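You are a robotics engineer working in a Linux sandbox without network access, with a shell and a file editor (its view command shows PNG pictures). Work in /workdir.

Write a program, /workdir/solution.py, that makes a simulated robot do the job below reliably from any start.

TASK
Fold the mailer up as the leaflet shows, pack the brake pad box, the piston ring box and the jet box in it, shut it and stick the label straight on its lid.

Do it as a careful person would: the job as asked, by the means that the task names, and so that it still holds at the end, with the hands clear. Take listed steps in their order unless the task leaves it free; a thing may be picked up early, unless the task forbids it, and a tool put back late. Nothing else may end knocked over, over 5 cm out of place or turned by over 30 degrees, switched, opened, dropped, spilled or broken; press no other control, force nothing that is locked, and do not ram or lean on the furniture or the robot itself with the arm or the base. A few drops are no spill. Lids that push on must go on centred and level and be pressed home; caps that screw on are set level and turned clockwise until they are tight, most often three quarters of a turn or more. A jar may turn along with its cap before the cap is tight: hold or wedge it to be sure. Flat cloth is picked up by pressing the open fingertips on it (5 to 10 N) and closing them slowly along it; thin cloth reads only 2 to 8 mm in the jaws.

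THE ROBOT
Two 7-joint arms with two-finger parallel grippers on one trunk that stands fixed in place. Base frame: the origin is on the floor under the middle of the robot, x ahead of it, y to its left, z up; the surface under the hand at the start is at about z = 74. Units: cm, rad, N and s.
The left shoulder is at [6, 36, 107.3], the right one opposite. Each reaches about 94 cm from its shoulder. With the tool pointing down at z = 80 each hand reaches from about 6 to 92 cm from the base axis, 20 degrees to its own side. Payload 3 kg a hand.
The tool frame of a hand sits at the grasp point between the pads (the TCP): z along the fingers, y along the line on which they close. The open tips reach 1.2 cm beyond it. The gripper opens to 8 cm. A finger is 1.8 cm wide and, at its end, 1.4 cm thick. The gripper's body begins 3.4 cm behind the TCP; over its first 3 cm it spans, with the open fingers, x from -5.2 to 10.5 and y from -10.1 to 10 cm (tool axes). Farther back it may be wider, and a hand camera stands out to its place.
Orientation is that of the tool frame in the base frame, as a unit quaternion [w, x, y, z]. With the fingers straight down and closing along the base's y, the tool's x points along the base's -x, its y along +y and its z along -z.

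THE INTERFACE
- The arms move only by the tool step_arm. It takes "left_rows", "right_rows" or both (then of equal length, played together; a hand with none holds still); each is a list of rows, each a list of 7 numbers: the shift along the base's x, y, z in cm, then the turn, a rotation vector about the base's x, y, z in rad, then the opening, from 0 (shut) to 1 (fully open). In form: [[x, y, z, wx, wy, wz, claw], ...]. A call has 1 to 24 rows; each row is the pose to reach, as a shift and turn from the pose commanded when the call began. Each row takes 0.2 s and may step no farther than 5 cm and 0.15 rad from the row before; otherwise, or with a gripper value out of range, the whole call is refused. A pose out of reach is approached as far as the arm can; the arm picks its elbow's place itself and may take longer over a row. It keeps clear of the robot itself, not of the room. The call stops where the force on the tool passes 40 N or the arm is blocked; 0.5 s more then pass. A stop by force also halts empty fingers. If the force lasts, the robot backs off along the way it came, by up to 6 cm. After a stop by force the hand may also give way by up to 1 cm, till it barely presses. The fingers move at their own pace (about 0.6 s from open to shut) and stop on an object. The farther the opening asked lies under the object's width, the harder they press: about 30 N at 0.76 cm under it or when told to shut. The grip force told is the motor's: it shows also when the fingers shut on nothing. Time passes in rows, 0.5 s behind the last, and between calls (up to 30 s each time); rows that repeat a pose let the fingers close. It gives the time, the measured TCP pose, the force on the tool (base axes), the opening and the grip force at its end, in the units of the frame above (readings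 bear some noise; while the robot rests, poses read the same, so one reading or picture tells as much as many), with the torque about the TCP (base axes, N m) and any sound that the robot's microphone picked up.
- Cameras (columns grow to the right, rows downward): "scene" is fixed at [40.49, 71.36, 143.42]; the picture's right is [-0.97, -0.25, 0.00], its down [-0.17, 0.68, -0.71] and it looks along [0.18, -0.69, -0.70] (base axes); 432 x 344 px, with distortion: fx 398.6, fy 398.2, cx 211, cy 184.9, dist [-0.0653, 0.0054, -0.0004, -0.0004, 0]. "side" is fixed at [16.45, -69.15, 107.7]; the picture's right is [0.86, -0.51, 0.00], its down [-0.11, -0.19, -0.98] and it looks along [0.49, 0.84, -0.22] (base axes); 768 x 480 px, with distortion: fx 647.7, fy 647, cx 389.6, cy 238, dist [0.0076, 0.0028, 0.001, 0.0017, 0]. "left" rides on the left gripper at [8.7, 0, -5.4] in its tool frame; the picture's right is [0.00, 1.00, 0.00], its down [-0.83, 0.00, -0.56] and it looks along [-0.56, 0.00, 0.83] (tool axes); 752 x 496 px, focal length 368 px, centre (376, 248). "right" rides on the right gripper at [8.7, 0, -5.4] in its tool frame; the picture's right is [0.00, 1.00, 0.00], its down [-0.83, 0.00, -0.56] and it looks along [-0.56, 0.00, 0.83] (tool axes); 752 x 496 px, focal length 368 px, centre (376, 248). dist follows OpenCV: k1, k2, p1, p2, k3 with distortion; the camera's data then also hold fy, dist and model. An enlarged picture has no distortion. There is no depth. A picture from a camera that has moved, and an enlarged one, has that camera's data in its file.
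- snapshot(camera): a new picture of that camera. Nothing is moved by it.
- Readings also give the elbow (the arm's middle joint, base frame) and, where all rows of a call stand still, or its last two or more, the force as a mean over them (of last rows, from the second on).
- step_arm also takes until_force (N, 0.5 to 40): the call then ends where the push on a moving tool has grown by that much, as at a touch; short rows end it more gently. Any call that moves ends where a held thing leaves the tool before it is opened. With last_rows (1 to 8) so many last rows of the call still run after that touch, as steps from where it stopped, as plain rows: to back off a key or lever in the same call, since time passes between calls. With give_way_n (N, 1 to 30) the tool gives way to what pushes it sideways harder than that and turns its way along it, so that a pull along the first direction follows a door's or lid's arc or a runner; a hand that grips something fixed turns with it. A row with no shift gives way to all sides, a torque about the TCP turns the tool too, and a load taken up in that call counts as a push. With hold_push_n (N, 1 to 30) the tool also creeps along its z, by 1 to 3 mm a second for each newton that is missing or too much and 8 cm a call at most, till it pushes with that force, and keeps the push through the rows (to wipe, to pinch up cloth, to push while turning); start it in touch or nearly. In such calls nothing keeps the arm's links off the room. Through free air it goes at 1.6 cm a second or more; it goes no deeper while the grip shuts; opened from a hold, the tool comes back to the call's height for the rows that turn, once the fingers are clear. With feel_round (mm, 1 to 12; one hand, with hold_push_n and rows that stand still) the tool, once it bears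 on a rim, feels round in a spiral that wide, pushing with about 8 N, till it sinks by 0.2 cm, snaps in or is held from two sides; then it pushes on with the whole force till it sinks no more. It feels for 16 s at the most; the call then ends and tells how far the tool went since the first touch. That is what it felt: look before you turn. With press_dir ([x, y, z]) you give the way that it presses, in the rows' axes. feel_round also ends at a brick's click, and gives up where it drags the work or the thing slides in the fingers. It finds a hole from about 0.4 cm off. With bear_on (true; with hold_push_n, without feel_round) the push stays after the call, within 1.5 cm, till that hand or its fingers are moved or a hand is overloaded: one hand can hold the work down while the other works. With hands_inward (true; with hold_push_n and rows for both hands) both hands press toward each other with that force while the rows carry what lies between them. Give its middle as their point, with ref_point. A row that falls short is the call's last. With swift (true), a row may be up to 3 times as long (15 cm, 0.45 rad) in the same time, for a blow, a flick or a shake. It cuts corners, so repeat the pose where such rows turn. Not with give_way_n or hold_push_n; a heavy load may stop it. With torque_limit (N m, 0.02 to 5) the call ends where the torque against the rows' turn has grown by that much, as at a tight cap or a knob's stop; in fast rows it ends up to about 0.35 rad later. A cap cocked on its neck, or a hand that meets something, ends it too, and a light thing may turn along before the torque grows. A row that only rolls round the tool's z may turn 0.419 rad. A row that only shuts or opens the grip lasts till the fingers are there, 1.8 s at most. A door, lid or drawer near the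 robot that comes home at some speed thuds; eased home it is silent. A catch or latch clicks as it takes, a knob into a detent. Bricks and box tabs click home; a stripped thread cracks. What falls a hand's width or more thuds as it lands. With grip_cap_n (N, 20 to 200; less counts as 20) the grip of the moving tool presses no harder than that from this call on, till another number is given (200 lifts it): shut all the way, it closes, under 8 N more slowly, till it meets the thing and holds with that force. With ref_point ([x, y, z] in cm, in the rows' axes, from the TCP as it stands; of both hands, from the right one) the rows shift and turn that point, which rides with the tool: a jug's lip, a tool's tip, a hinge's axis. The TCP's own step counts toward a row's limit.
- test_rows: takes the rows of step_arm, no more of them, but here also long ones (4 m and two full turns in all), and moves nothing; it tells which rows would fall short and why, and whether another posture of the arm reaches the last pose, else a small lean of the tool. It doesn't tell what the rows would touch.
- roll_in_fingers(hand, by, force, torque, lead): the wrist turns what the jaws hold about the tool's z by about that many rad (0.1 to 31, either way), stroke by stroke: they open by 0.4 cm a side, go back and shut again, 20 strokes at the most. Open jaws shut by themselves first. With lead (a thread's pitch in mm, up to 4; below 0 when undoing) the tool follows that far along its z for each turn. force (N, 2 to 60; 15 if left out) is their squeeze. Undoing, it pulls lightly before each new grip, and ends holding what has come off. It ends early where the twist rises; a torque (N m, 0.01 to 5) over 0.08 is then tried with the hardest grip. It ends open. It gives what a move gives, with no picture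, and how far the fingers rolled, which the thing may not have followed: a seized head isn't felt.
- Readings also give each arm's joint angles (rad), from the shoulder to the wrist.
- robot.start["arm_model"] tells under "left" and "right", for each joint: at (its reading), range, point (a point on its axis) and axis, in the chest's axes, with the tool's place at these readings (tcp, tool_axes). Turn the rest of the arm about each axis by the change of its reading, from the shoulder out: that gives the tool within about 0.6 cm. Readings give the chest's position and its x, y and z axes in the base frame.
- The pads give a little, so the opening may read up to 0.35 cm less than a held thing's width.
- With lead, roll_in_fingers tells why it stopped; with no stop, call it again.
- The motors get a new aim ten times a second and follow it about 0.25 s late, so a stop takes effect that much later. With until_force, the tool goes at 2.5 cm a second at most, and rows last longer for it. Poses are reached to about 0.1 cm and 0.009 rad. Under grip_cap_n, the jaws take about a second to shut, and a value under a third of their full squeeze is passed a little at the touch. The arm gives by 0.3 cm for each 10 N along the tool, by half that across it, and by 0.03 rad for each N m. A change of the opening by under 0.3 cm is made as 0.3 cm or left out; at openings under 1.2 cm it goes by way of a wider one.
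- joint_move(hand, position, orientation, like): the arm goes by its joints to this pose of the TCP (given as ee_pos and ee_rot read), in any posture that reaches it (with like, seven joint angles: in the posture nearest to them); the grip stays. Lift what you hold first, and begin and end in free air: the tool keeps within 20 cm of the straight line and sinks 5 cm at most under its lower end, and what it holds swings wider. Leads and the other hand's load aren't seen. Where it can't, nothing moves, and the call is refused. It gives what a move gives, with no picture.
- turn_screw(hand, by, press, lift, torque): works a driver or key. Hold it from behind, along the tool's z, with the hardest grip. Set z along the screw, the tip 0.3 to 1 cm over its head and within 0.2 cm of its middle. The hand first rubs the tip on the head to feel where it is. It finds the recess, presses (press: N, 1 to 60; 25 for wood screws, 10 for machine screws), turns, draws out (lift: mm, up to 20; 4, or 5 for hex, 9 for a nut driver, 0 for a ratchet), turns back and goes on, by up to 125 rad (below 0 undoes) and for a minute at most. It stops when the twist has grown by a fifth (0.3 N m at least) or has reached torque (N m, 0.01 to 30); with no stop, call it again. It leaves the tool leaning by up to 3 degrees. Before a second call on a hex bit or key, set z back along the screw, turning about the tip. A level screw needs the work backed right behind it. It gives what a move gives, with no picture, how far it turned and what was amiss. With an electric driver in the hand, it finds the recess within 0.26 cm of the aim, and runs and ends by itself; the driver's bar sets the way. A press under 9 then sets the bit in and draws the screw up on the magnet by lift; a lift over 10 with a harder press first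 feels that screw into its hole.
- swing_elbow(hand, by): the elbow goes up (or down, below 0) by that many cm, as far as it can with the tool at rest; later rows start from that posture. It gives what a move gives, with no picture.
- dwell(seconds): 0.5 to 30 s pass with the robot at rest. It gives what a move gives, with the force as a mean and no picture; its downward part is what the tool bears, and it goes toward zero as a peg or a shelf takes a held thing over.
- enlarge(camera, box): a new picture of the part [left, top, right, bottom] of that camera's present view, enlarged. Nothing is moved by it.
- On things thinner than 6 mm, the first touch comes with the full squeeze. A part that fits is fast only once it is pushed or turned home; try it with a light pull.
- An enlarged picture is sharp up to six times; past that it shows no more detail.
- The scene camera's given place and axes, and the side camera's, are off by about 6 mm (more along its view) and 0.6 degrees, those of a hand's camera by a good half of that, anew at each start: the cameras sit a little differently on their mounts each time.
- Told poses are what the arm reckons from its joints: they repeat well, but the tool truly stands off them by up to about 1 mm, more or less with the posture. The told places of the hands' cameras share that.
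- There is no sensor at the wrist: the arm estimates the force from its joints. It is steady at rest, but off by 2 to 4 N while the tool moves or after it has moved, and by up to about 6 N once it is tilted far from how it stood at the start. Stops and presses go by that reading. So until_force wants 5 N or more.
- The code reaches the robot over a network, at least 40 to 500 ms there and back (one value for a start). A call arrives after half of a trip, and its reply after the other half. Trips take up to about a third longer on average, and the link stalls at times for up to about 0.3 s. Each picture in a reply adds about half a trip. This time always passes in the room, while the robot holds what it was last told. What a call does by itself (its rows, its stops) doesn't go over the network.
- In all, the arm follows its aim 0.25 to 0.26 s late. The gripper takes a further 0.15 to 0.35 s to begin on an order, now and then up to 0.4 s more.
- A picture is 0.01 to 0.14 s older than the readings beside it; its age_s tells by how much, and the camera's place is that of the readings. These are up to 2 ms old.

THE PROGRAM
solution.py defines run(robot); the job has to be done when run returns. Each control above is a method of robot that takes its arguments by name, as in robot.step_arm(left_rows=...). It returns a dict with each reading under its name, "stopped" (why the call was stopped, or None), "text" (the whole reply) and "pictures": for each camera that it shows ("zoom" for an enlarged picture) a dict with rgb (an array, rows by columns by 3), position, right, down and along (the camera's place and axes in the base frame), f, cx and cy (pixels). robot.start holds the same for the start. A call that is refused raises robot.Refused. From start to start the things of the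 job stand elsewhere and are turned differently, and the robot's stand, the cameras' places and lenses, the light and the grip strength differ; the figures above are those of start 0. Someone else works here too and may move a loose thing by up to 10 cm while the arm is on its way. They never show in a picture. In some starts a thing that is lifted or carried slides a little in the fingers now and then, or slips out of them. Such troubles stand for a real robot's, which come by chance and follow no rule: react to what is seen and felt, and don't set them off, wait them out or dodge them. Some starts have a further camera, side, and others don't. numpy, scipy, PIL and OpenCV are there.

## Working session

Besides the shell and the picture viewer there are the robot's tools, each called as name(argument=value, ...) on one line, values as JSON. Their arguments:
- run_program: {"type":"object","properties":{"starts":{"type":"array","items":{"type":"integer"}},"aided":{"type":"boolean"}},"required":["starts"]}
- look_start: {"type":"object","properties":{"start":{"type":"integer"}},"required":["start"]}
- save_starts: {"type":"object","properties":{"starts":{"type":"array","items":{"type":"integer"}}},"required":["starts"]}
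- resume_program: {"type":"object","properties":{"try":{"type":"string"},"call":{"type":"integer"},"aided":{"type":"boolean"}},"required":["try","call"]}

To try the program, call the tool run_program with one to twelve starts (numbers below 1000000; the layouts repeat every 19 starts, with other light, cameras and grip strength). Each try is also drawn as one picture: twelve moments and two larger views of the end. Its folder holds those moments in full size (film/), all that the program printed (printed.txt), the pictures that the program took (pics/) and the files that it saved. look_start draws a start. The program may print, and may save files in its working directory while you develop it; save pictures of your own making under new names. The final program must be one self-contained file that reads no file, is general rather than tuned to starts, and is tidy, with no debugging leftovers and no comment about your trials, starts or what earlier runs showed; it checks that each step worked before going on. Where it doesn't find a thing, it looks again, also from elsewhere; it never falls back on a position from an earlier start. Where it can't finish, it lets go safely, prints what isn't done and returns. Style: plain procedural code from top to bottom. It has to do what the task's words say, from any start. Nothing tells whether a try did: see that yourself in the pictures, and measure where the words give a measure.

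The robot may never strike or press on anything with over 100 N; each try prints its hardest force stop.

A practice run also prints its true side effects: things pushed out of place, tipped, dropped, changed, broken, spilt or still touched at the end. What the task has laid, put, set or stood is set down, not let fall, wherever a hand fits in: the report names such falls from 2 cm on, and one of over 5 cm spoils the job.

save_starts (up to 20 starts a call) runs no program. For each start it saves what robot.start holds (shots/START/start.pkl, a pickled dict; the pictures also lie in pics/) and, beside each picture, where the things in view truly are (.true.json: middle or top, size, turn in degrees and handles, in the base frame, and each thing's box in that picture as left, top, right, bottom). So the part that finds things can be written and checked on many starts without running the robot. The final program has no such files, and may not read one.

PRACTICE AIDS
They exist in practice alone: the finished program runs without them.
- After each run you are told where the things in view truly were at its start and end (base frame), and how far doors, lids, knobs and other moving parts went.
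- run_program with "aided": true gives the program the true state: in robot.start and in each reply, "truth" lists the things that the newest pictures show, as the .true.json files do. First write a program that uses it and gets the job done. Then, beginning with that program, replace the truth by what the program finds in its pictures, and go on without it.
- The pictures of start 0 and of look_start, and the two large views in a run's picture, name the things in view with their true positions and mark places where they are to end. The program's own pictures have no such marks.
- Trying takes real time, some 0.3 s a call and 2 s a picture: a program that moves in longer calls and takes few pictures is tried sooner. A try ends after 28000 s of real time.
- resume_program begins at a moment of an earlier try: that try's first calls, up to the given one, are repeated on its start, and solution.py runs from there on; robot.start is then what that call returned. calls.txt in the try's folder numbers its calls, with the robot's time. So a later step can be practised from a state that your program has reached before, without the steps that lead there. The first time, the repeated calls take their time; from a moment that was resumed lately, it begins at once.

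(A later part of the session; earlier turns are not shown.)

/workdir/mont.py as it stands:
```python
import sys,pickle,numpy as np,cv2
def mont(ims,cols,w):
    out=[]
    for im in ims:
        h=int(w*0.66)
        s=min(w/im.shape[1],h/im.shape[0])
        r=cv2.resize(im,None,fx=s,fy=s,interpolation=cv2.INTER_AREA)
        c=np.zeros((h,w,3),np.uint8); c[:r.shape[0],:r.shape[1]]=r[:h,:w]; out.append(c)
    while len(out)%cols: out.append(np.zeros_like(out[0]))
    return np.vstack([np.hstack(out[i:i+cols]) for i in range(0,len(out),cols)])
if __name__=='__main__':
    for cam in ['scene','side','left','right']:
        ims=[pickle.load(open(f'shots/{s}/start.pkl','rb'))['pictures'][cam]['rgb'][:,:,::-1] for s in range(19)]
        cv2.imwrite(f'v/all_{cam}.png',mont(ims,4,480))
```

run_program(starts=[152,153,154,155,156,157,158,159,160,161])

```text
start 152: the program ran to its end; ended at 1180 s after 472 calls; force stops 0; side effects: none; picture: runs/119_start152/film.png
truly, at the start (base frame, cm): mailer middle [49.4, 0.9, 74.1], turned -87.0 degrees; brake pad box middle [58.8, 34.4, 74.9], turned -2.0 degrees; mailer inside top [49.8, 1.0, 74.3], turned -87.0 degrees; piston ring box middle [67.0, 32.9, 74.8], turned -112.0 degrees; jet box middle [69.6, 21.7, 74.8], turned -85.0 degrees; label middle [71.1, -24.0, 81.5], turned -107.0 degrees; mailer right back ear middle [59.6, -10.8, 74.1], turned to 0.0 degrees (shut 90.0, open 0.0); mailer right outer wall middle [50.1, -12.4, 74.1], turned to 0.0 degrees (shut 90.0, open 0.0); mailer right wall top middle [50.3, -16.3, 74.1], turned to 0.0 degrees (shut 90.0, open 0.0); mailer right inner wall middle [50.5, -20.1, 74.1], turned to 0.0 degrees (shut 90.0, open 0.0); mailer back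 wall middle [59.1, 1.5, 74.1], turned to -0.0 degrees (shut 90.0, open 0.0); mailer right lid wing middle [69.3, -9.3, 74.1], turned to 0.0 degrees (shut 90.0, open 0.0); mailer right front ear middle [40.5, -11.8, 74.1], turned to -0.0 degrees (shut 90.0, open 0.0); mailer lid middle [68.6, 2.0, 74.1], turned to -0.0 degrees (shut 90.0, open 0.0); mailer front wall middle [39.7, 0.4, 74.1], turned to 0.0 degrees (shut 90.0, open 0.0); label feeder middle [75.0, -25.2, 77.7], turned -107.0 degrees
truly, at the end (base frame, cm): mailer middle [46.5, 5.6, 74.1], turned -92.0 degrees; brake pad box middle [46.5, 10.1, 75.2], turned 87.0 degrees; mailer inside top [46.9, 5.5, 74.3], turned -92.0 degrees; piston ring box middle [48.9, 2.1, 75.1], turned -94.0 degrees; jet box middle [43.8, 3.0, 75.1], turned -2.0 degrees; label middle [45.9, 3.7, 81.2], turned -92.0 degrees; mailer right wall top middle [46.2, -4.0, 81.3], turned to 88.3 degrees (shut 90.0, open 0.0); mailer left wall top middle [46.7, 15.1, 81.3], turned to 88.7 degrees (shut 90.0, open 0.0); mailer right outer wall middle [46.2, -4.3, 77.7], turned to 89.6 degrees (shut 90.0, open 0.0); mailer left outer wall middle [46.8, 15.4, 77.7], turned to 89.6 degrees (shut 90.0, open 0.0); mailer right front ear middle [42.8, -3.8, 77.6], turned to 89.8 degrees (shut 90.0, open 0.0); mailer right lid wing middle [46.4, -2.5, 78.4], turned to 103.1 degrees (shut 90.0, open 0.0); mailer right inner wall middle [46.3, -3.6, 77.8], turned to 91.1 degrees (shut 90.0, open 0.0); mailer left lid wing middle [46.9, 14.0, 78.4], turned to 95.8 degrees (shut 90.0, open 0.0); mailer left front ear middle [43.3, 15.1, 77.6], turned to 90.0 degrees (shut 90.0, open 0.0); mailer left inner wall middle [46.7, 14.7, 77.8], turned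 to 90.7 degrees (shut 90.0, open 0.0)
truly, parts that move: mailer right back ear turns from 90 (shut) to 0 (open) degrees: 0 at the start, 0 to 172 on the way, 89.7 at the end; mailer right outer wall turns from 90 (shut) to 0 (open) degrees: 0 at the start, -0.1 to 90.9 on the way, 89.6 at the end; mailer right wall top turns from 90 (shut) to 0 (open) degrees: 0 at the start, -0.3 to 97 on the way, 88.3 at the end; mailer right inner wall turns from 90 (shut) to 0 (open) degrees: 0 at the start, 0 to 107 on the way, 91.1 at the end; mailer back wall turns from 90 (shut) to 0 (open) degrees: -0 at the start, -0 to 133.5 on the way, 90.7 at the end; mailer right lid wing turns from 90 (shut) to 0 (open) degrees: 0 at the start, -5 to 172 on the way, 103.1 at the end; mailer right front ear turns from 90 (shut) to 0 (open) degrees: -0 at the start, -39 to 172 on the way, 89.8 at the end; mailer lid turns from 90 (shut) to 0 (open) degrees: -0 at the start, -4.6 to 91.5 on the way, 91.5 at the end
The mailer is folded, packed, shut and labelled.

start 153: the program ran to its end; ended at 1081 s after 481 calls; force stops 1, the hardest at 45 N; side effects: none; picture: runs/119_start153/film.png
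truly, at the start (base frame, cm): mailer middle [47.1, -10.4, 74.1], turned -109.0 degrees; brake pad box middle [66.4, 17.8, 74.9], turned 38.0 degrees; mailer inside top [47.5, -10.5, 74.3], turned -109.0 degrees; piston ring box middle [81.3, 20.3, 74.8], turned -135.0 degrees; jet box middle [65.6, 5.7, 74.8], turned -105.0 degrees; label middle [64.3, -39.0, 81.5], turned -89.0 degrees; mailer right back ear middle [52.2, -25.1, 74.1], turned to 0.0 degrees (shut 90.0, open 0.0); mailer right lid wing middle [61.6, -27.4, 74.1], turned to 0.0 degrees (shut 90.0, open 0.0); mailer right outer wall middle [42.8, -23.0, 74.1], turned to 0.0 degrees (shut 90.0, open 0.0); mailer right wall top middle [41.5, -26.7, 74.1], turned to 0.0 degrees (shut 90.0, open 0.0); mailer back wall middle [56.3, -13.5, 74.1], turned to -0.0 degrees (shut 90.0, open 0.0); mailer right inner wall middle [40.2, -30.3, 74.1], turned to 0.0 degrees (shut 90.0, open 0.0); mailer lid middle [65.3, -16.7, 74.1], turned to -0.0 degrees (shut 90.0, open 0.0); label feeder middle [68.3, -38.9, 77.7], turned -89.0 degrees; mailer right front ear middle [34.1, -18.8, 74.1], turned to -0.0 degrees (shut 90.0, open 0.0); mailer left inner wall middle [54.0, 9.6, 74.1], turned to 0.0 degrees (shut 90.0, open 0.0)
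truly, at the end (base frame, cm): mailer middle [46.3, -2.3, 74.1], turned -92.0 degrees; brake pad box middle [46.2, 2.1, 75.2], turned 84.0 degrees; mailer inside top [46.7, -2.3, 74.3], turned -92.0 degrees; piston ring box middle [48.6, -6.2, 75.1], turned -95.0 degrees; jet box middle [43.5, -4.7, 75.1], turned -4.0 degrees; label middle [46.3, -4.4, 81.2], turned -92.0 degrees; mailer right wall top middle [46.1, -11.8, 81.3], turned to 88.4 degrees (shut 90.0, open 0.0); mailer left wall top middle [46.6, 7.3, 81.3], turned to 88.6 degrees (shut 90.0, open 0.0); mailer right outer wall middle [46.1, -12.1, 77.7], turned to 89.6 degrees (shut 90.0, open 0.0); mailer left outer wall middle [46.6, 7.6, 77.7], turned to 89.6 degrees (shut 90.0, open 0.0); mailer right front ear middle [42.7, -11.7, 77.6], turned to 90.0 degrees (shut 90.0, open 0.0); mailer right lid wing middle [46.3, -10.4, 78.4], turned to 103.1 degrees (shut 90.0, open 0.0); mailer left lid wing middle [46.7, 6.2, 78.4], turned to 94.5 degrees (shut 90.0, open 0.0); mailer right inner wall middle [46.1, -11.4, 77.8], turned to 91.0 degrees (shut 90.0, open 0.0); mailer left front ear middle [43.2, 7.3, 77.6], turned to 90.0 degrees (shut 90.0, open 0.0); mailer left inner wall middle [46.6, 6.9, 77.8], turned to 90.8 degrees (shut 90.0, open 0.0)
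truly, parts that move: mailer right back ear turns from 90 (shut) to 0 (open) degrees: 0 at the start, 0 to 172 on the way, 90 at the end; mailer right lid wing turns from 90 (shut) to 0 (open) degrees: 0 at the start, -5.2 to 172 on the way, 103.1 at the end; mailer right outer wall turns from 90 (shut) to 0 (open) degrees: 0 at the start, -0.1 to 90.6 on the way, 89.6 at the end; mailer right wall top turns from 90 (shut) to 0 (open) degrees: 0 at the start, -0.3 to 98.5 on the way, 88.4 at the end; mailer back wall turns from 90 (shut) to 0 (open) degrees: -0 at the start, -0 to 133.7 on the way, 90.7 at the end; mailer right inner wall turns from 90 (shut) to 0 (open) degrees: 0 at the start, 0 to 108.5 on the way, 91 at the end; mailer lid turns from 90 (shut) to 0 (open) degrees: -0 at the start, -6.8 to 91.5 on the way, 91.5 at the end; mailer right front ear turns from 90 (shut) to 0 (open) degrees: -0 at the start, -39.4 to 172 on the way, 90 at the end
The mailer is folded, packed, shut and labelled.

start 154: the program ran to its end; ended at 1035 s after 486 calls; force stops 0; side effects: none; picture: runs/119_start154/film.png
truly, at the start (base frame, cm): mailer middle [42.6, 0.1, 74.1], turned -99.0 degrees; brake pad box middle [62.2, 26.0, 74.9], turned -91.0 degrees; mailer inside top [43.0, 0.0, 74.3], turned -99.0 degrees; piston ring box middle [72.3, 24.8, 74.8], turned -158.0 degrees; jet box middle [70.1, 15.6, 74.8], turned -112.0 degrees; label middle [63.6, -29.5, 81.5], turned -84.0 degrees; mailer left inner wall middle [46.0, 20.9, 74.1], turned to 0.0 degrees (shut 90.0, open 0.0); mailer left wall top middle [45.4, 17.1, 74.1], turned to 0.0 degrees (shut 90.0, open 0.0); mailer left outer wall middle [44.7, 13.3, 74.1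], turned to 0.0 degrees (shut 90.0, open 0.0); mailer right back ear middle [50.0, -13.6, 74.1], turned to 0.0 degrees (shut 90.0, open 0.0); mailer left back ear middle [54.0, 10.6, 74.1], turned to 0.0 degrees (shut 90.0, open 0.0); mailer left front ear middle [35.1, 13.7, 74.1], turned to -0.0 degrees (shut 90.0, open 0.0); mailer right lid wing middle [59.7, -14.3, 74.1], turned to 0.0 degrees (shut 90.0, open 0.0); mailer right outer wall middle [40.4, -13.2, 74.1], turned to 0.0 degrees (shut 90.0, open 0.0); mailer back wall middle [52.2, -1.5, 74.1], turned to -0.0 degrees (shut 90.0, open 0.0); mailer right wall top middle [39.8, -17.0, 74.1], turned to 0.0 degrees (shut 90.0, open 0.0)
truly, at the end (base frame, cm): mailer middle [46.6, 0.2, 74.1], turned -92.0 degrees; brake pad box middle [46.7, 4.0, 75.2], turned -94.0 degrees; mailer inside top [47.0, 0.2, 74.3], turned -92.0 degrees; piston ring box middle [48.8, -3.6, 75.1], turned -96.0 degrees; jet box middle [43.9, -2.4, 75.1], turned -4.0 degrees; label middle [46.8, -1.6, 81.2], turned -93.0 degrees; mailer right wall top middle [46.3, -9.3, 81.3], turned to 88.7 degrees (shut 90.0, open 0.0); mailer left wall top middle [46.9, 9.7, 81.3], turned to 88.2 degrees (shut 90.0, open 0.0); mailer right outer wall middle [46.2, -9.6, 77.7], turned to 89.6 degrees (shut 90.0, open 0.0); mailer left outer wall middle [47.0, 10.0, 77.7], turned to 89.6 degrees (shut 90.0, open 0.0); mailer right front ear middle [42.8, -9.2, 77.6], turned to 89.8 degrees (shut 90.0, open 0.0); mailer right lid wing middle [46.4, -7.9, 78.4], turned to 103.1 degrees (shut 90.0, open 0.0); mailer right inner wall middle [46.3, -8.9, 77.8], turned to 90.8 degrees (shut 90.0, open 0.0); mailer left lid wing middle [47.0, 8.6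, 78.4], turned to 97.0 degrees (shut 90.0, open 0.0); mailer left front ear middle [43.5, 9.8, 77.6], turned to 90.0 degrees (shut 90.0, open 0.0); mailer left inner wall middle [46.9, 9.3, 77.8], turned to 91.2 degrees (shut 90.0, open 0.0)
truly, parts that move: mailer left inner wall turns from 90 (shut) to 0 (open) degrees: 0 at the start, 0 to 110.5 on the way, 91.2 at the end; mailer left wall top turns from 90 (shut) to 0 (open) degrees: 0 at the start, -0.3 to 99.2 on the way, 88.2 at the end; mailer left outer wall turns from 90 (shut) to 0 (open) degrees: 0 at the start, -0.9 to 90.6 on the way, 89.6 at the end; mailer right back ear turns from 90 (shut) to 0 (open) degrees: 0 at the start, 0 to 172 on the way, 89.7 at the end; mailer left back ear turns from 90 (shut) to 0 (open) degrees: 0 at the start, 0 to 172 on the way, 90 at the end; mailer left front ear turns from 90 (shut) to 0 (open) degrees: -0 at the start, -52.1 to 172 on the way, 90 at the end; mailer right lid wing turns from 90 (shut) to 0 (open) degrees: 0 at the start, -5.2 to 172 on the way, 103.1 at the end; mailer right outer wall turns from 90 (shut) to 0 (open) degrees: 0 at the start, -0.6 to 90.5 on the way, 89.6 at the end
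The mailer is folded, packed, shut and labelled.

start 155: the program ran to its end; ended at 1204 s after 468 calls; force stops 0; side effects: none; picture: runs/119_start155/film.png
truly, at the start (base frame, cm): mailer middle [48.6, -11.8, 74.1], turned -72.0 degrees; brake pad box middle [54.6, 18.9, 74.9], turned -107.0 degrees; mailer inside top [49.0, -11.7, 74.3], turned -72.0 degrees; piston ring box middle [74.1, 15.2, 74.8], turned 80.0 degrees; jet box middle [64.2, 17.4, 74.8], turned 9.0 degrees; label middle [60.6, -40.9, 81.5], turned -61.0 degrees; label feeder middle [64.2, -38.9, 77.7], turned -61.0 degrees; mailer right back ear middle [61.6, -20.5, 74.2], turned to 0.0 degrees (shut 90.0, open 0.0); mailer right wall top middle [54.1, -28.3, 74.2], turned to -0.0 degrees (shut 90.0, open 0.0); mailer right inner wall middle [55.3, -31.9, 74.1], turned to -0.0 degrees (shut 90.0, open 0.0); mailer right outer wall middle [52.8, -24.6, 74.1], turned to 0.0 degrees (shut 90.0, open 0.0); mailer right lid wing middle [70.5, -16.6, 74.2], turned to 0.0 degrees (shut 90.0, open 0.0); mailer right front ear middle [43.4, -26.5, 74.1], turned to -0.0 degrees (shut 90.0, open 0.0); mailer back wall middle [57.8, -8.8, 74.2], turned to 0.0 degrees (shut 90.0, open 0.0); mailer left inner wall middle [42.0, 8.2, 74.1], turned to 0.0 degrees (shut 90.0, open 0.0); mailer lid middle [66.9, -5.8, 74.2], turned to -0.0 degrees (shut 90.0, open 0.0)
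truly, at the end (base frame, cm): mailer middle [46.7, -2.0, 74.1], turned -91.0 degrees; brake pad box middle [46.9, 1.8, 75.2], turned -92.0 degrees; mailer inside top [47.1, -2.0, 74.3], turned -91.0 degrees; piston ring box middle [49.1, -5.2, 75.1], turned 89.0 degrees; jet box middle [44.0, -4.7, 75.1], turned -3.0 degrees; label middle [46.7, -4.0, 81.2], turned -91.0 degrees; mailer right wall top middle [46.6, -11.5, 81.3], turned to 89.2 degrees (shut 90.0, open 0.0); mailer left wall top middle [46.8, 7.5, 81.3], turned to 88.4 degrees (shut 90.0, open 0.0); mailer right outer wall middle [46.6, -11.9, 77.7], turned to 89.6 degrees (shut 90.0, open 0.0); mailer left outer wall middle [46.8, 7.8, 77.7], turned to 89.6 degrees (shut 90.0, open 0.0); mailer right front ear middle [43.2, -11.5, 77.6], turned to 90.0 degrees (shut 90.0, open 0.0); mailer right lid wing middle [46.7, -10.1, 78.4], turned to 103.1 degrees (shut 90.0, open 0.0); mailer right inner wall middle [46.6, -11.2, 77.8], turned to 90.2 degrees (shut 90.0, open 0.0); mailer left lid wing middle [46.9, 6.3, 78.4], turned to 98.3 degrees (shut 90.0, open 0.0); mailer left front ear middle [43.4, 7.5, 77.6], turned to 89.9 degrees (shut 90.0, open 0.0); mailer left inner wall middle [46.8, 7.1, 77.8], turned to 91.0 degrees (shut 90.0, open 0.0)
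truly, parts that move: mailer right back ear turns from 90 (shut) to 0 (open) degrees: 0 at the start, 0 to 172 on the way, 90 at the end; mailer right wall top turns from 90 (shut) to 0 (open) degrees: -0 at the start, -0.3 to 97.8 on the way, 89.2 at the end; mailer right inner wall turns from 90 (shut) to 0 (open) degrees: -0 at the start, -0 to 110.2 on the way, 90.2 at the end; mailer right outer wall turns from 90 (shut) to 0 (open) degrees: 0 at the start, -0.6 to 90.8 on the way, 89.6 at the end; mailer right lid wing turns from 90 (shut) to 0 (open) degrees: 0 at the start, -5.7 to 172 on the way, 103.1 at the end; mailer right front ear turns from 90 (shut) to 0 (open) degrees: -0 at the start, -46.2 to 172 on the way, 90 at the end; mailer back wall turns from 90 (shut) to 0 (open) degrees: 0 at the start, 0 to 133.5 on the way, 90.7 at the end; mailer left inner wall turns from 90 (shut) to 0 (open) degrees: 0 at the start, 0 to 110.8 on the way, 91 at the end
The mailer is folded, packed, shut and labelled.

start 156: the program ran to its end; ended at 1055 s after 485 calls; force stops 0; side effects: none; picture: runs/119_start156/film.png
truly, at the start (base frame, cm): mailer middle [45.8, 4.1, 74.1], turned -92.0 degrees; brake pad box middle [60.4, 34.5, 74.9], turned -105.0 degrees; mailer inside top [46.2, 4.1, 74.3], turned -92.0 degrees; piston ring box middle [71.7, 23.6, 74.8], turned 62.0 degrees; jet box middle [59.4, 24.1, 74.8], turned -101.0 degrees; label middle [63.5, -21.7, 81.5], turned -92.0 degrees; mailer right outer wall middle [45.4, -9.3, 74.1], turned to 0.0 degrees (shut 90.0, open 0.0); mailer right wall top middle [45.3, -13.2, 74.1], turned to 0.0 degrees (shut 90.0, open 0.0); mailer right back ear middle [55.0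, -8.5, 74.1], turned to 0.0 degrees (shut 90.0, open 0.0); mailer left inner wall middle [46.5, 25.2, 74.1], turned to 0.0 degrees (shut 90.0, open 0.0); mailer right inner wall middle [45.1, -17.0, 74.1], turned to 0.0 degrees (shut 90.0, open 0.0); mailer left wall top middle [46.3, 21.4, 74.1], turned to 0.0 degrees (shut 90.0, open 0.0); mailer right front ear middle [35.8, -7.9, 74.1], turned to -0.0 degrees (shut 90.0, open 0.0); mailer back wall middle [55.5, 3.8, 74.1], turned to -0.0 degrees (shut 90.0, open 0.0); mailer left outer wall middle [46.2, 17.5, 74.1], turned to 0.0 degrees (shut 90.0, open 0.0); mailer left back ear middle [55.7, 16.0, 74.1], turned to 0.0 degrees (shut 90.0, open 0.0)
truly, at the end (base frame, cm): mailer middle [46.3, 8.4, 74.1], turned -93.0 degrees; brake pad box middle [46.5, 12.1, 75.2], turned -94.0 degrees; mailer inside top [46.7, 8.4, 74.3], turned -93.0 degrees; piston ring box middle [48.4, 4.7, 75.1], turned 86.0 degrees; jet box middle [43.5, 5.4, 75.1], turned -3.0 degrees; label middle [46.3, 6.4, 81.2], turned -93.0 degrees; mailer left wall top middle [46.8, 17.9, 81.3], turned to 89.0 degrees (shut 90.0, open 0.0); mailer right wall top middle [45.8, -1.1, 81.3], turned to 89.0 degrees (shut 90.0, open 0.0); mailer left outer wall middle [46.8, 18.3, 77.7], turned to 89.6 degrees (shut 90.0, open 0.0); mailer right outer wall middle [45.8, -1.4, 77.7], turned to 89.6 degrees (shut 90.0, open 0.0); mailer left lid wing middle [46.9, 16.8, 78.4], turned to 97.2 degrees (shut 90.0, open 0.0); mailer left front ear middle [43.4, 18.1, 77.6], turned to 90.0 degrees (shut 90.0, open 0.0); mailer left inner wall middle [46.8, 17.5, 77.8], turned to 90.4 degrees (shut 90.0, open 0.0); mailer right front ear middle [42.4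, -0.9, 77.6], turned to 89.9 degrees (shut 90.0, open 0.0); mailer right lid wing middle [46.0, 0.3, 78.4], turned to 103.1 degrees (shut 90.0, open 0.0); mailer right inner wall middle [45.9, -0.7, 77.8], turned to 90.4 degrees (shut 90.0, open 0.0)
truly, parts that move: mailer right outer wall turns from 90 (shut) to 0 (open) degrees: 0 at the start, -1.4 to 90.6 on the way, 89.6 at the end; mailer right wall top turns from 90 (shut) to 0 (open) degrees: 0 at the start, -0.3 to 98.8 on the way, 89 at the end; mailer right back ear turns from 90 (shut) to 0 (open) degrees: 0 at the start, 0 to 172 on the way, 89.7 at the end; mailer left inner wall turns from 90 (shut) to 0 (open) degrees: 0 at the start, 0 to 108.8 on the way, 90.4 at the end; mailer right inner wall turns from 90 (shut) to 0 (open) degrees: 0 at the start, 0 to 109.8 on the way, 90.4 at the end; mailer left wall top turns from 90 (shut) to 0 (open) degrees: 0 at the start, -0.3 to 99.2 on the way, 89 at the end; mailer right front ear turns from 90 (shut) to 0 (open) degrees: -0 at the start, -48.1 to 172 on the way, 89.9 at the end; mailer back wall turns from 90 (shut) to 0 (open) degrees: -0 at the start, -0 to 133.5 on the way, 90.7 at the end
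The mailer is folded, packed, shut and labelled.

start 157: the program ran to its end; ended at 1310 s after 490 calls; force stops 0; side effects: none; picture: runs/119_start157/film.png
truly, at the start (base frame, cm): mailer middle [46.9, -9.7, 74.1], turned -107.0 degrees; brake pad box middle [67.8, 14.3, 74.9], turned 109.0 degrees; mailer inside top [47.3, -9.8, 74.3], turned -107.0 degrees; piston ring box middle [78.2, 11.8, 74.8], turned 150.0 degrees; jet box middle [51.7, 18.9, 74.8], turned -130.0 degrees; label middle [72.9, -38.5, 81.5], turned -90.0 degrees; mailer right back ear middle [52.5, -24.2, 74.1], turned to 0.0 degrees (shut 90.0, open 0.0); mailer right outer wall middle [43.0, -22.5, 74.1], turned to 0.0 degrees (shut 90.0, open 0.0); mailer right wall top middle [41.9, -26.2, 74.1], turned to 0.0 degrees (shut 90.0, open 0.0); mailer right lid wing middle [62.0, -26.2, 74.1], turned to 0.0 degrees (shut 90.0, open 0.0); mailer right inner wall middle [40.8, -29.9, 74.1], turned to 0.0 degrees (shut 90.0, open 0.0); mailer back wall middle [56.2, -12.5, 74.1], turned to -0.0 degrees (shut 90.0, open 0.0); mailer lid middle [65.3, -15.3, 74.1], turned to -0.0 degrees (shut 90.0, open 0.0); mailer right front ear middle [34.2, -18.6, 74.1], turned to -0.0 degrees (shut 90.0, open 0.0); mailer front wall middle [37.7, -6.9, 74.1], turned to 0.0 degrees (shut 90.0, open 0.0); mailer left inner wall middle [53.1, 10.5, 74.1], turned to 0.0 degrees (shut 90.0, open 0.0)
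truly, at the end (base frame, cm): mailer middle [46.7, -2.3, 74.1], turned -91.0 degrees; brake pad box middle [46.7, 2.3, 75.2], turned 86.0 degrees; mailer inside top [47.1, -2.3, 74.3], turned -91.0 degrees; piston ring box middle [49.2, -6.0, 75.1], turned 176.0 degrees; jet box middle [44.1, -4.7, 75.1], turned -1.0 degrees; label middle [46.8, -4.2, 81.2], turned -91.0 degrees; mailer right wall top middle [46.6, -11.8, 81.3], turned to 88.6 degrees (shut 90.0, open 0.0); mailer left wall top middle [46.9, 7.2, 81.3], turned to 87.7 degrees (shut 90.0, open 0.0); mailer right outer wall middle [46.6, -12.2, 77.7], turned to 89.6 degrees (shut 90.0, open 0.0); mailer left outer wall middle [46.9, 7.6, 77.7], turned to 89.6 degrees (shut 90.0, open 0.0); mailer right front ear middle [43.1, -11.7, 77.6], turned to 90.0 degrees (shut 90.0, open 0.0); mailer right lid wing middle [46.7, -10.4, 78.4], turned to 103.1 degrees (shut 90.0, open 0.0); mailer right inner wall middle [46.6, -11.4, 77.8], turned to 90.8 degrees (shut 90.0, open 0.0); mailer left lid wing middle [47.0, 6.1, 78.4], turned to 97.2 degrees (shut 90.0, open 0.0); mailer left front ear middle [43.5, 7.2, 77.6], turned to 90.0 degrees (shut 90.0, open 0.0); mailer left inner wall middle [46.9, 6.8, 77.8], turned to 91.7 degrees (shut 90.0, open 0.0)
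truly, parts that move: mailer right back ear turns from 90 (shut) to 0 (open) degrees: 0 at the start, 0 to 172 on the way, 90 at the end; mailer right outer wall turns from 90 (shut) to 0 (open) degrees: 0 at the start, -0.6 to 90.7 on the way, 89.6 at the end; mailer right wall top turns from 90 (shut) to 0 (open) degrees: 0 at the start, -0.3 to 97.9 on the way, 88.6 at the end; mailer right lid wing turns from 90 (shut) to 0 (open) degrees: 0 at the start, -4.7 to 172 on the way, 103.1 at the end; mailer right inner wall turns from 90 (shut) to 0 (open) degrees: 0 at the start, 0 to 107.8 on the way, 90.8 at the end; mailer back wall turns from 90 (shut) to 0 (open) degrees: -0 at the start, -0 to 133.3 on the way, 90.7 at the end; mailer lid turns from 90 (shut) to 0 (open) degrees: -0 at the start, -6.7 to 91.5 on the way, 91.5 at the end; mailer right front ear turns from 90 (shut) to 0 (open) degrees: -0 at the start, -42.4 to 172 on the way, 90 at the end
The mailer is folded, packed, shut and labelled.

start 158: the program ran to its end; ended at 1248 s after 495 calls; force stops 0; side effects: none; picture: runs/119_start158/film.png
truly, at the start (base frame, cm): mailer middle [48.4, 0.9, 74.1], turned -102.0 degrees; brake pad box middle [62.2, 22.8, 74.9], turned 179.0 degrees; mailer inside top [48.8, 0.9, 74.3], turned -102.0 degrees; piston ring box middle [72.0, 20.1, 74.8], turned 33.0 degrees; jet box middle [76.2, 30.4, 74.8], turned -9.0 degrees; label middle [59.6, -23.3, 81.5], turned -120.0 degrees; label feeder middle [63.1, -25.3, 77.7], turned -120.0 degrees; mailer right lid wing middle [65.0, -14.1, 74.1], turned to 0.0 degrees (shut 90.0, open 0.0); mailer right back ear middle [55.3, -13.0, 74.1], turned to 0.0 degrees (shut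 90.0, open 0.0); mailer left inner wall middle [52.7, 21.6, 74.1], turned to 0.0 degrees (shut 90.0, open 0.0); mailer left wall top middle [51.9, 17.9, 74.1], turned to 0.0 degrees (shut 90.0, open 0.0); mailer lid middle [67.2, -2.9, 74.1], turned to -0.0 degrees (shut 90.0, open 0.0); mailer left outer wall middle [51.1, 14.1, 74.1], turned to 0.0 degrees (shut 90.0, open 0.0); mailer left back ear middle [60.2, 11.0, 74.1], turned to 0.0 degrees (shut 90.0, open 0.0); mailer tuck flap middle [76.2, -4.8, 74.1], turned to -0.0 degrees (shut 90.0, open 0.0); mailer right wall top middle [44.9, -16.0, 74.1], turned to 0.0 degrees (shut 90.0, open 0.0)
truly, at the end (base frame, cm): mailer middle [46.2, 6.7, 74.1], turned -92.0 degrees; brake pad box middle [46.2, 11.2, 75.2], turned -95.0 degrees; mailer inside top [46.6, 6.7, 74.3], turned -92.0 degrees; piston ring box middle [48.5, 2.6, 75.1], turned 86.0 degrees; jet box middle [43.5, 4.1, 75.1], turned -2.0 degrees; label middle [46.2, 4.6, 81.2], turned -92.0 degrees; mailer left wall top middle [46.6, 16.2, 81.3], turned to 88.3 degrees (shut 90.0, open 0.0); mailer right wall top middle [45.8, -2.8, 81.3], turned to 87.4 degrees (shut 90.0, open 0.0); mailer left outer wall middle [46.6, 16.5, 77.7], turned to 89.6 degrees (shut 90.0, open 0.0); mailer right outer wall middle [45.8, -3.1, 77.7], turned to 89.6 degrees (shut 90.0, open 0.0); mailer left lid wing middle [46.7, 15.1, 78.4], turned to 97.1 degrees (shut 90.0, open 0.0); mailer left front ear middle [43.2, 16.3, 77.6], turned to 90.0 degrees (shut 90.0, open 0.0); mailer left inner wall middle [46.6, 15.8, 77.8], turned to 91.1 degrees (shut 90.0, open 0.0); mailer right front ear middle [42.4, -2.6, 77.6], turned to 90.0 degrees (shut 90.0, open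 0.0); mailer right inner wall middle [45.8, -2.4, 77.8], turned to 92.0 degrees (shut 90.0, open 0.0); mailer right lid wing middle [46.0, -1.4, 78.4], turned to 103.1 degrees (shut 90.0, open 0.0)
truly, parts that move: mailer right lid wing turns from 90 (shut) to 0 (open) degrees: 0 at the start, -4.4 to 172 on the way, 103.1 at the end; mailer right back ear turns from 90 (shut) to 0 (open) degrees: 0 at the start, 0 to 172 on the way, 90 at the end; mailer left inner wall turns from 90 (shut) to 0 (open) degrees: 0 at the start, 0 to 109.8 on the way, 91.1 at the end; mailer left wall top turns from 90 (shut) to 0 (open) degrees: 0 at the start, -0.3 to 98.7 on the way, 88.3 at the end; mailer lid turns from 90 (shut) to 0 (open) degrees: -0 at the start, -6.7 to 91.5 on the way, 91.5 at the end; mailer left outer wall turns from 90 (shut) to 0 (open) degrees: 0 at the start, -0.4 to 90.6 on the way, 89.6 at the end; mailer left back ear turns from 90 (shut) to 0 (open) degrees: 0 at the start, 0 to 172 on the way, 90 at the end; mailer tuck flap turns from 90 (shut) to 0 (open) degrees: -0 at the start, -1.1 to 114.4 on the way, 88.1 at the end
The mailer is folded, packed, shut and labelled.

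start 159: the program ran to its end; ended at 1064 s after 492 calls; force stops 1, the hardest at 40 N; side effects: none; picture: runs/119_start159/film.png
truly, at the start (base frame, cm): mailer middle [51.0, 3.2, 74.1], turned -100.0 degrees; brake pad box middle [71.4, 26.2, 74.9], turned 83.0 degrees; mailer inside top [51.4, 3.2, 74.3], turned -100.0 degrees; piston ring box middle [83.5, 27.6, 74.8], turned -4.0 degrees; jet box middle [71.8, 19.0, 74.8], turned -95.0 degrees; label middle [73.2, -24.6, 81.5], turned -99.0 degrees; mailer right inner wall middle [47.5, -17.6, 74.1], turned to 0.0 degrees (shut 90.0, open 0.0); mailer right wall top middle [48.1, -13.8, 74.1], turned to 0.0 degrees (shut 90.0, open 0.0); mailer right outer wall middle [48.7, -10.0, 74.1], turned to 0.0 degrees (shut 90.0, open 0.0); mailer right back ear middle [58.4, -10.4, 74.1], turned to 0.0 degrees (shut 90.0, open 0.0); mailer right front ear middle [39.5, -7.3, 74.1], turned to -0.0 degrees (shut 90.0, open 0.0); mailer left inner wall middle [54.5, 24.0, 74.1], turned to 0.0 degrees (shut 90.0, open 0.0); mailer left wall top middle [53.9, 20.3, 74.1], turned to 0.0 degrees (shut 90.0, open 0.0); mailer left front ear middle [43.6, 16.9, 74.1], turned to -0.0 degrees (shut 90.0, open 0.0); mailer left outer wall middle [53.2, 16.4, 74.1], turned to 0.0 degrees (shut 90.0, open 0.0); mailer right lid wing middle [68.1, -11.2, 74.1], turned to 0.0 degrees (shut 90.0, open 0.0)
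truly, at the end (base frame, cm): mailer middle [49.1, 5.4, 74.1], turned -92.0 degrees; brake pad box middle [49.4, 8.8, 75.2], turned 86.0 degrees; mailer inside top [49.5, 5.4, 74.3], turned -92.0 degrees; piston ring box middle [51.3, 1.8, 75.1], turned -4.0 degrees; jet box middle [46.3, 2.3, 75.1], turned -4.0 degrees; label middle [49.0, 3.2, 81.2], turned -92.0 degrees; mailer right wall top middle [48.7, -4.1, 81.3], turned to 89.2 degrees (shut 90.0, open 0.0); mailer left wall top middle [49.4, 14.9, 81.3], turned to 88.8 degrees (shut 90.0, open 0.0); mailer right outer wall middle [48.7, -4.5, 77.7], turned to 89.6 degrees (shut 90.0, open 0.0); mailer left outer wall middle [49.5, 15.2, 77.7], turned to 89.6 degrees (shut 90.0, open 0.0); mailer right front ear middle [45.3, -4.0, 77.6], turned to 90.0 degrees (shut 90.0, open 0.0); mailer right lid wing middle [48.9, -2.7, 78.4], turned to 103.1 degrees (shut 90.0, open 0.0); mailer right inner wall middle [48.7, -3.8, 77.8], turned to 90.3 degrees (shut 90.0, open 0.0); mailer left lid wing middle [49.5, 13.7, 78.4], turned to 97.8 degrees (shut 90.0, open 0.0); mailer left front ear middle [46.0, 15.0, 77.6], turned to 90.0 degrees (shut 90.0, open 0.0); mailer left inner wall middle [49.4, 14.5, 77.8], turned to 90.6 degrees (shut 90.0, open 0.0)
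truly, parts that move: mailer right inner wall turns from 90 (shut) to 0 (open) degrees: 0 at the start, 0 to 109.5 on the way, 90.3 at the end; mailer right wall top turns from 90 (shut) to 0 (open) degrees: 0 at the start, -0.3 to 98.7 on the way, 89.2 at the end; mailer right outer wall turns from 90 (shut) to 0 (open) degrees: 0 at the start, -0.9 to 90.6 on the way, 89.6 at the end; mailer right back ear turns from 90 (shut) to 0 (open) degrees: 0 at the start, 0 to 172 on the way, 89.8 at the end; mailer right front ear turns from 90 (shut) to 0 (open) degrees: -0 at the start, -42.6 to 172 on the way, 90 at the end; mailer left inner wall turns from 90 (shut) to 0 (open) degrees: 0 at the start, 0 to 110.7 on the way, 90.6 at the end; mailer left wall top turns from 90 (shut) to 0 (open) degrees: 0 at the start, -0.3 to 99.2 on the way, 88.8 at the end; mailer left front ear turns from 90 (shut) to 0 (open) degrees: -0 at the start, -42.6 to 172 on the way, 90 at the end
The mailer is folded, packed, shut and labelled.

start 160: the program ran to its end; ended at 1265 s after 512 calls; force stops 0; side effects: none; picture: runs/119_start160/film.png
truly, at the start (base frame, cm): mailer middle [45.6, -2.4, 74.1], turned -100.0 degrees; brake pad box middle [70.9, 18.4, 74.9], turned -85.0 degrees; mailer inside top [45.9, -2.5, 74.3], turned -100.0 degrees; piston ring box middle [78.8, 4.8, 74.8], turned 106.0 degrees; jet box middle [85.3, 19.2, 74.8], turned -116.0 degrees; label middle [68.5, -32.7, 81.5], turned -121.0 degrees; mailer right inner wall middle [41.9, -23.2, 74.1], turned to 0.0 degrees (shut 90.0, open 0.0); mailer right wall top middle [42.6, -19.4, 74.1], turned to 0.0 degrees (shut 90.0, open 0.0); mailer right outer wall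 middle [43.3, -15.6, 74.1], turned to 0.0 degrees (shut 90.0, open 0.0); mailer right back ear middle [52.9, -16.1, 74.1], turned to 0.0 degrees (shut 90.0, open 0.0); mailer right front ear middle [34.0, -12.8, 74.1], turned to -0.0 degrees (shut 90.0, open 0.0); mailer right lid wing middle [62.6, -16.9, 74.1], turned to 0.0 degrees (shut 90.0, open 0.0); mailer back wall middle [55.1, -4.0, 74.1], turned to -0.0 degrees (shut 90.0, open 0.0); mailer left inner wall middle [49.2, 18.4, 74.1], turned to 0.0 degrees (shut 90.0, open 0.0); mailer front wall middle [36.0, -0.7, 74.1], turned to 0.0 degrees (shut 90.0, open 0.0); mailer lid middle [64.5, -5.7, 74.1], turned to -0.0 degrees (shut 90.0, open 0.0)
truly, at the end (base frame, cm): mailer middle [46.8, -1.9, 74.1], turned -93.0 degrees; brake pad box middle [47.1, 2.0, 75.2], turned -97.0 degrees; mailer inside top [47.2, -1.9, 74.3], turned -93.0 degrees; piston ring box middle [49.1, -5.6, 75.1], turned 173.0 degrees; jet box middle [44.0, -4.5, 75.1], turned -5.0 degrees; label middle [46.9, -4.0, 81.2], turned -94.0 degrees; mailer left wall top middle [47.4, 7.6, 81.3], turned to 88.5 degrees (shut 90.0, open 0.0); mailer right wall top middle [46.2, -11.4, 81.3], turned to 87.9 degrees (shut 90.0, open 0.0); mailer left outer wall middle [47.4, 8.0, 77.7], turned to 89.6 degrees (shut 90.0, open 0.0); mailer left lid wing middle [47.5, 6.4, 78.4], turned to 97.8 degrees (shut 90.0, open 0.0); mailer left front ear middle [44.0, 7.8, 77.6], turned to 90.0 degrees (shut 90.0, open 0.0); mailer right outer wall middle [46.2, -11.7, 77.7], turned to 89.6 degrees (shut 90.0, open 0.0); mailer left inner wall middle [47.4, 7.2, 77.8], turned to 90.9 degrees (shut 90.0, open 0.0); mailer right front ear middle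 [42.8, -11.2, 77.6], turned to 89.7 degrees (shut 90.0, open 0.0); mailer right inner wall middle [46.3, -11.0, 77.8], turned to 91.5 degrees (shut 90.0, open 0.0); mailer right lid wing middle [46.5, -10.0, 78.4], turned to 103.1 degrees (shut 90.0, open 0.0)
truly, parts that move: mailer right inner wall turns from 90 (shut) to 0 (open) degrees: 0 at the start, 0 to 108.5 on the way, 91.5 at the end; mailer right wall top turns from 90 (shut) to 0 (open) degrees: 0 at the start, -0.3 to 97.8 on the way, 87.9 at the end; mailer right outer wall turns from 90 (shut) to 0 (open) degrees: 0 at the start, -1 to 90.9 on the way, 89.6 at the end; mailer right back ear turns from 90 (shut) to 0 (open) degrees: 0 at the start, 0 to 172 on the way, 89.7 at the end; mailer right front ear turns from 90 (shut) to 0 (open) degrees: -0 at the start, -40.2 to 172 on the way, 89.7 at the end; mailer right lid wing turns from 90 (shut) to 0 (open) degrees: 0 at the start, -5.1 to 172 on the way, 103.1 at the end; mailer back wall turns from 90 (shut) to 0 (open) degrees: -0 at the start, -0 to 133.4 on the way, 90.7 at the end; mailer left inner wall turns from 90 (shut) to 0 (open) degrees: 0 at the start, 0 to 109.5 on the way, 90.9 at the end
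The mailer is folded, packed, shut and labelled.

start 161: the program ran to its end; ended at 1065 s after 490 calls; force stops 0; side effects: none; picture: runs/119_start161/film.png
truly, at the start (base frame, cm): mailer middle [36.4, 14.7, 74.1], turned -100.0 degrees; brake pad box middle [54.9, 31.2, 74.9], turned -80.0 degrees; mailer inside top [36.8, 14.6, 74.3], turned -100.0 degrees; piston ring box middle [70.5, 35.0, 74.8], turned 149.0 degrees; jet box middle [69.9, 25.4, 74.8], turned 162.0 degrees; label middle [53.0, -18.6, 81.5], turned -111.0 degrees; mailer left inner wall middle [40.1, 35.5, 74.1], turned to 0.0 degrees (shut 90.0, open 0.0); mailer left wall top middle [39.4, 31.7, 74.1], turned to 0.0 degrees (shut 90.0, open 0.0); mailer left outer wall middle [38.8, 27.9, 74.1], turned to 0.0 degrees (shut 90.0, open 0.0); mailer left back ear middle [48.0, 25.1, 74.1], turned to 0.0 degrees (shut 90.0, open 0.0); mailer left front ear middle [29.1, 28.5, 74.1], turned to -0.0 degrees (shut 90.0, open 0.0); mailer right lid wing middle [53.4, 0.2, 74.1], turned to 0.0 degrees (shut 90.0, open 0.0); mailer right back ear middle [43.7, 1.0, 74.1], turned to 0.0 degrees (shut 90.0, open 0.0); mailer left lid wing middle [57.4, 22.6, 74.1], turned to 0.0 degrees (shut 90.0, open 0.0); label feeder middle [56.7, -20.0, 77.7], turned -111.0 degrees; mailer right wall top middle [33.4, -2.3, 74.1], turned to 0.0 degrees (shut 90.0, open 0.0)
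truly, at the end (base frame, cm): mailer middle [47.1, 11.6, 74.1], turned -91.0 degrees; brake pad box middle [47.2, 15.5, 75.2], turned -94.0 degrees; mailer inside top [47.5, 11.6, 74.3], turned -91.0 degrees; piston ring box middle [49.3, 7.7, 75.1], turned 176.0 degrees; jet box middle [44.3, 8.8, 75.1], turned 177.0 degrees; label middle [47.3, 9.5, 81.2], turned -92.0 degrees; mailer left wall top middle [47.3, 21.1, 81.3], turned to 88.7 degrees (shut 90.0, open 0.0); mailer right wall top middle [46.9, 2.0, 81.3], turned to 88.7 degrees (shut 90.0, open 0.0); label feeder middle [56.7, -20.0, 77.7], turned -111.0 degrees; mailer left outer wall middle [47.4, 21.4, 77.7], turned to 89.6 degrees (shut 90.0, open 0.0); mailer right outer wall middle [46.9, 1.7, 77.7], turned to 89.6 degrees (shut 90.0, open 0.0); mailer left lid wing middle [47.5, 19.9, 78.4], turned to 98.5 degrees (shut 90.0, open 0.0); mailer left front ear middle [43.9, 21.1, 77.6], turned to 90.0 degrees (shut 90.0, open 0.0); mailer left inner wall middle [47.3, 20.7, 77.8], turned to 90.7 degrees (shut 90.0, open 0.0); mailer right front ear middle [43.5, 2.2, 77.6], turned to 90.0 degrees (shut 90.0, open 0.0); mailer right lid wing middle [47.1, 3.5, 78.4], turned to 103.1 degrees (shut 90.0, open 0.0)
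truly, parts that move: mailer left inner wall turns from 90 (shut) to 0 (open) degrees: 0 at the start, 0 to 110.1 on the way, 90.7 at the end; mailer left wall top turns from 90 (shut) to 0 (open) degrees: 0 at the start, -0.4 to 99.1 on the way, 88.7 at the end; mailer left outer wall turns from 90 (shut) to 0 (open) degrees: 0 at the start, -0.6 to 90.7 on the way, 89.6 at the end; mailer left back ear turns from 90 (shut) to 0 (open) degrees: 0 at the start, 0 to 172 on the way, 90 at the end; mailer left front ear turns from 90 (shut) to 0 (open) degrees: -0 at the start, -46 to 172 on the way, 90 at the end; mailer right lid wing turns from 90 (shut) to 0 (open) degrees: 0 at the start, 0 to 172 on the way, 103.1 at the end; mailer right back ear turns from 90 (shut) to 0 (open) degrees: 0 at the start, 0 to 172 on the way, 90 at the end; mailer left lid wing turns from 90 (shut) to 0 (open) degrees: 0 at the start, -5.5 to 165.4 on the way, 98.5 at the end
The mailer is folded, packed, shut and labelled.
```

```bash
cd /workdir && cat endpics.py && python3 endpics.py 119
```

```text
import sys,glob; sys.path.insert(0,'/workdir')
from mont import *
ims=[]
for d in sorted(glob.glob('runs/%s_start*'%sys.argv[1])):
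    f=sorted(glob.glob(d+'/pics/*_left.png'))[-1]
    im=cv2.imread(f)[20:330,150:620].copy(); cv2.putText(im,d[9:],(5,25),0,0.9,(0,255,255),2); ims.append(im)
cv2.imwrite('v/a.png',mont(ims,4,400))
```

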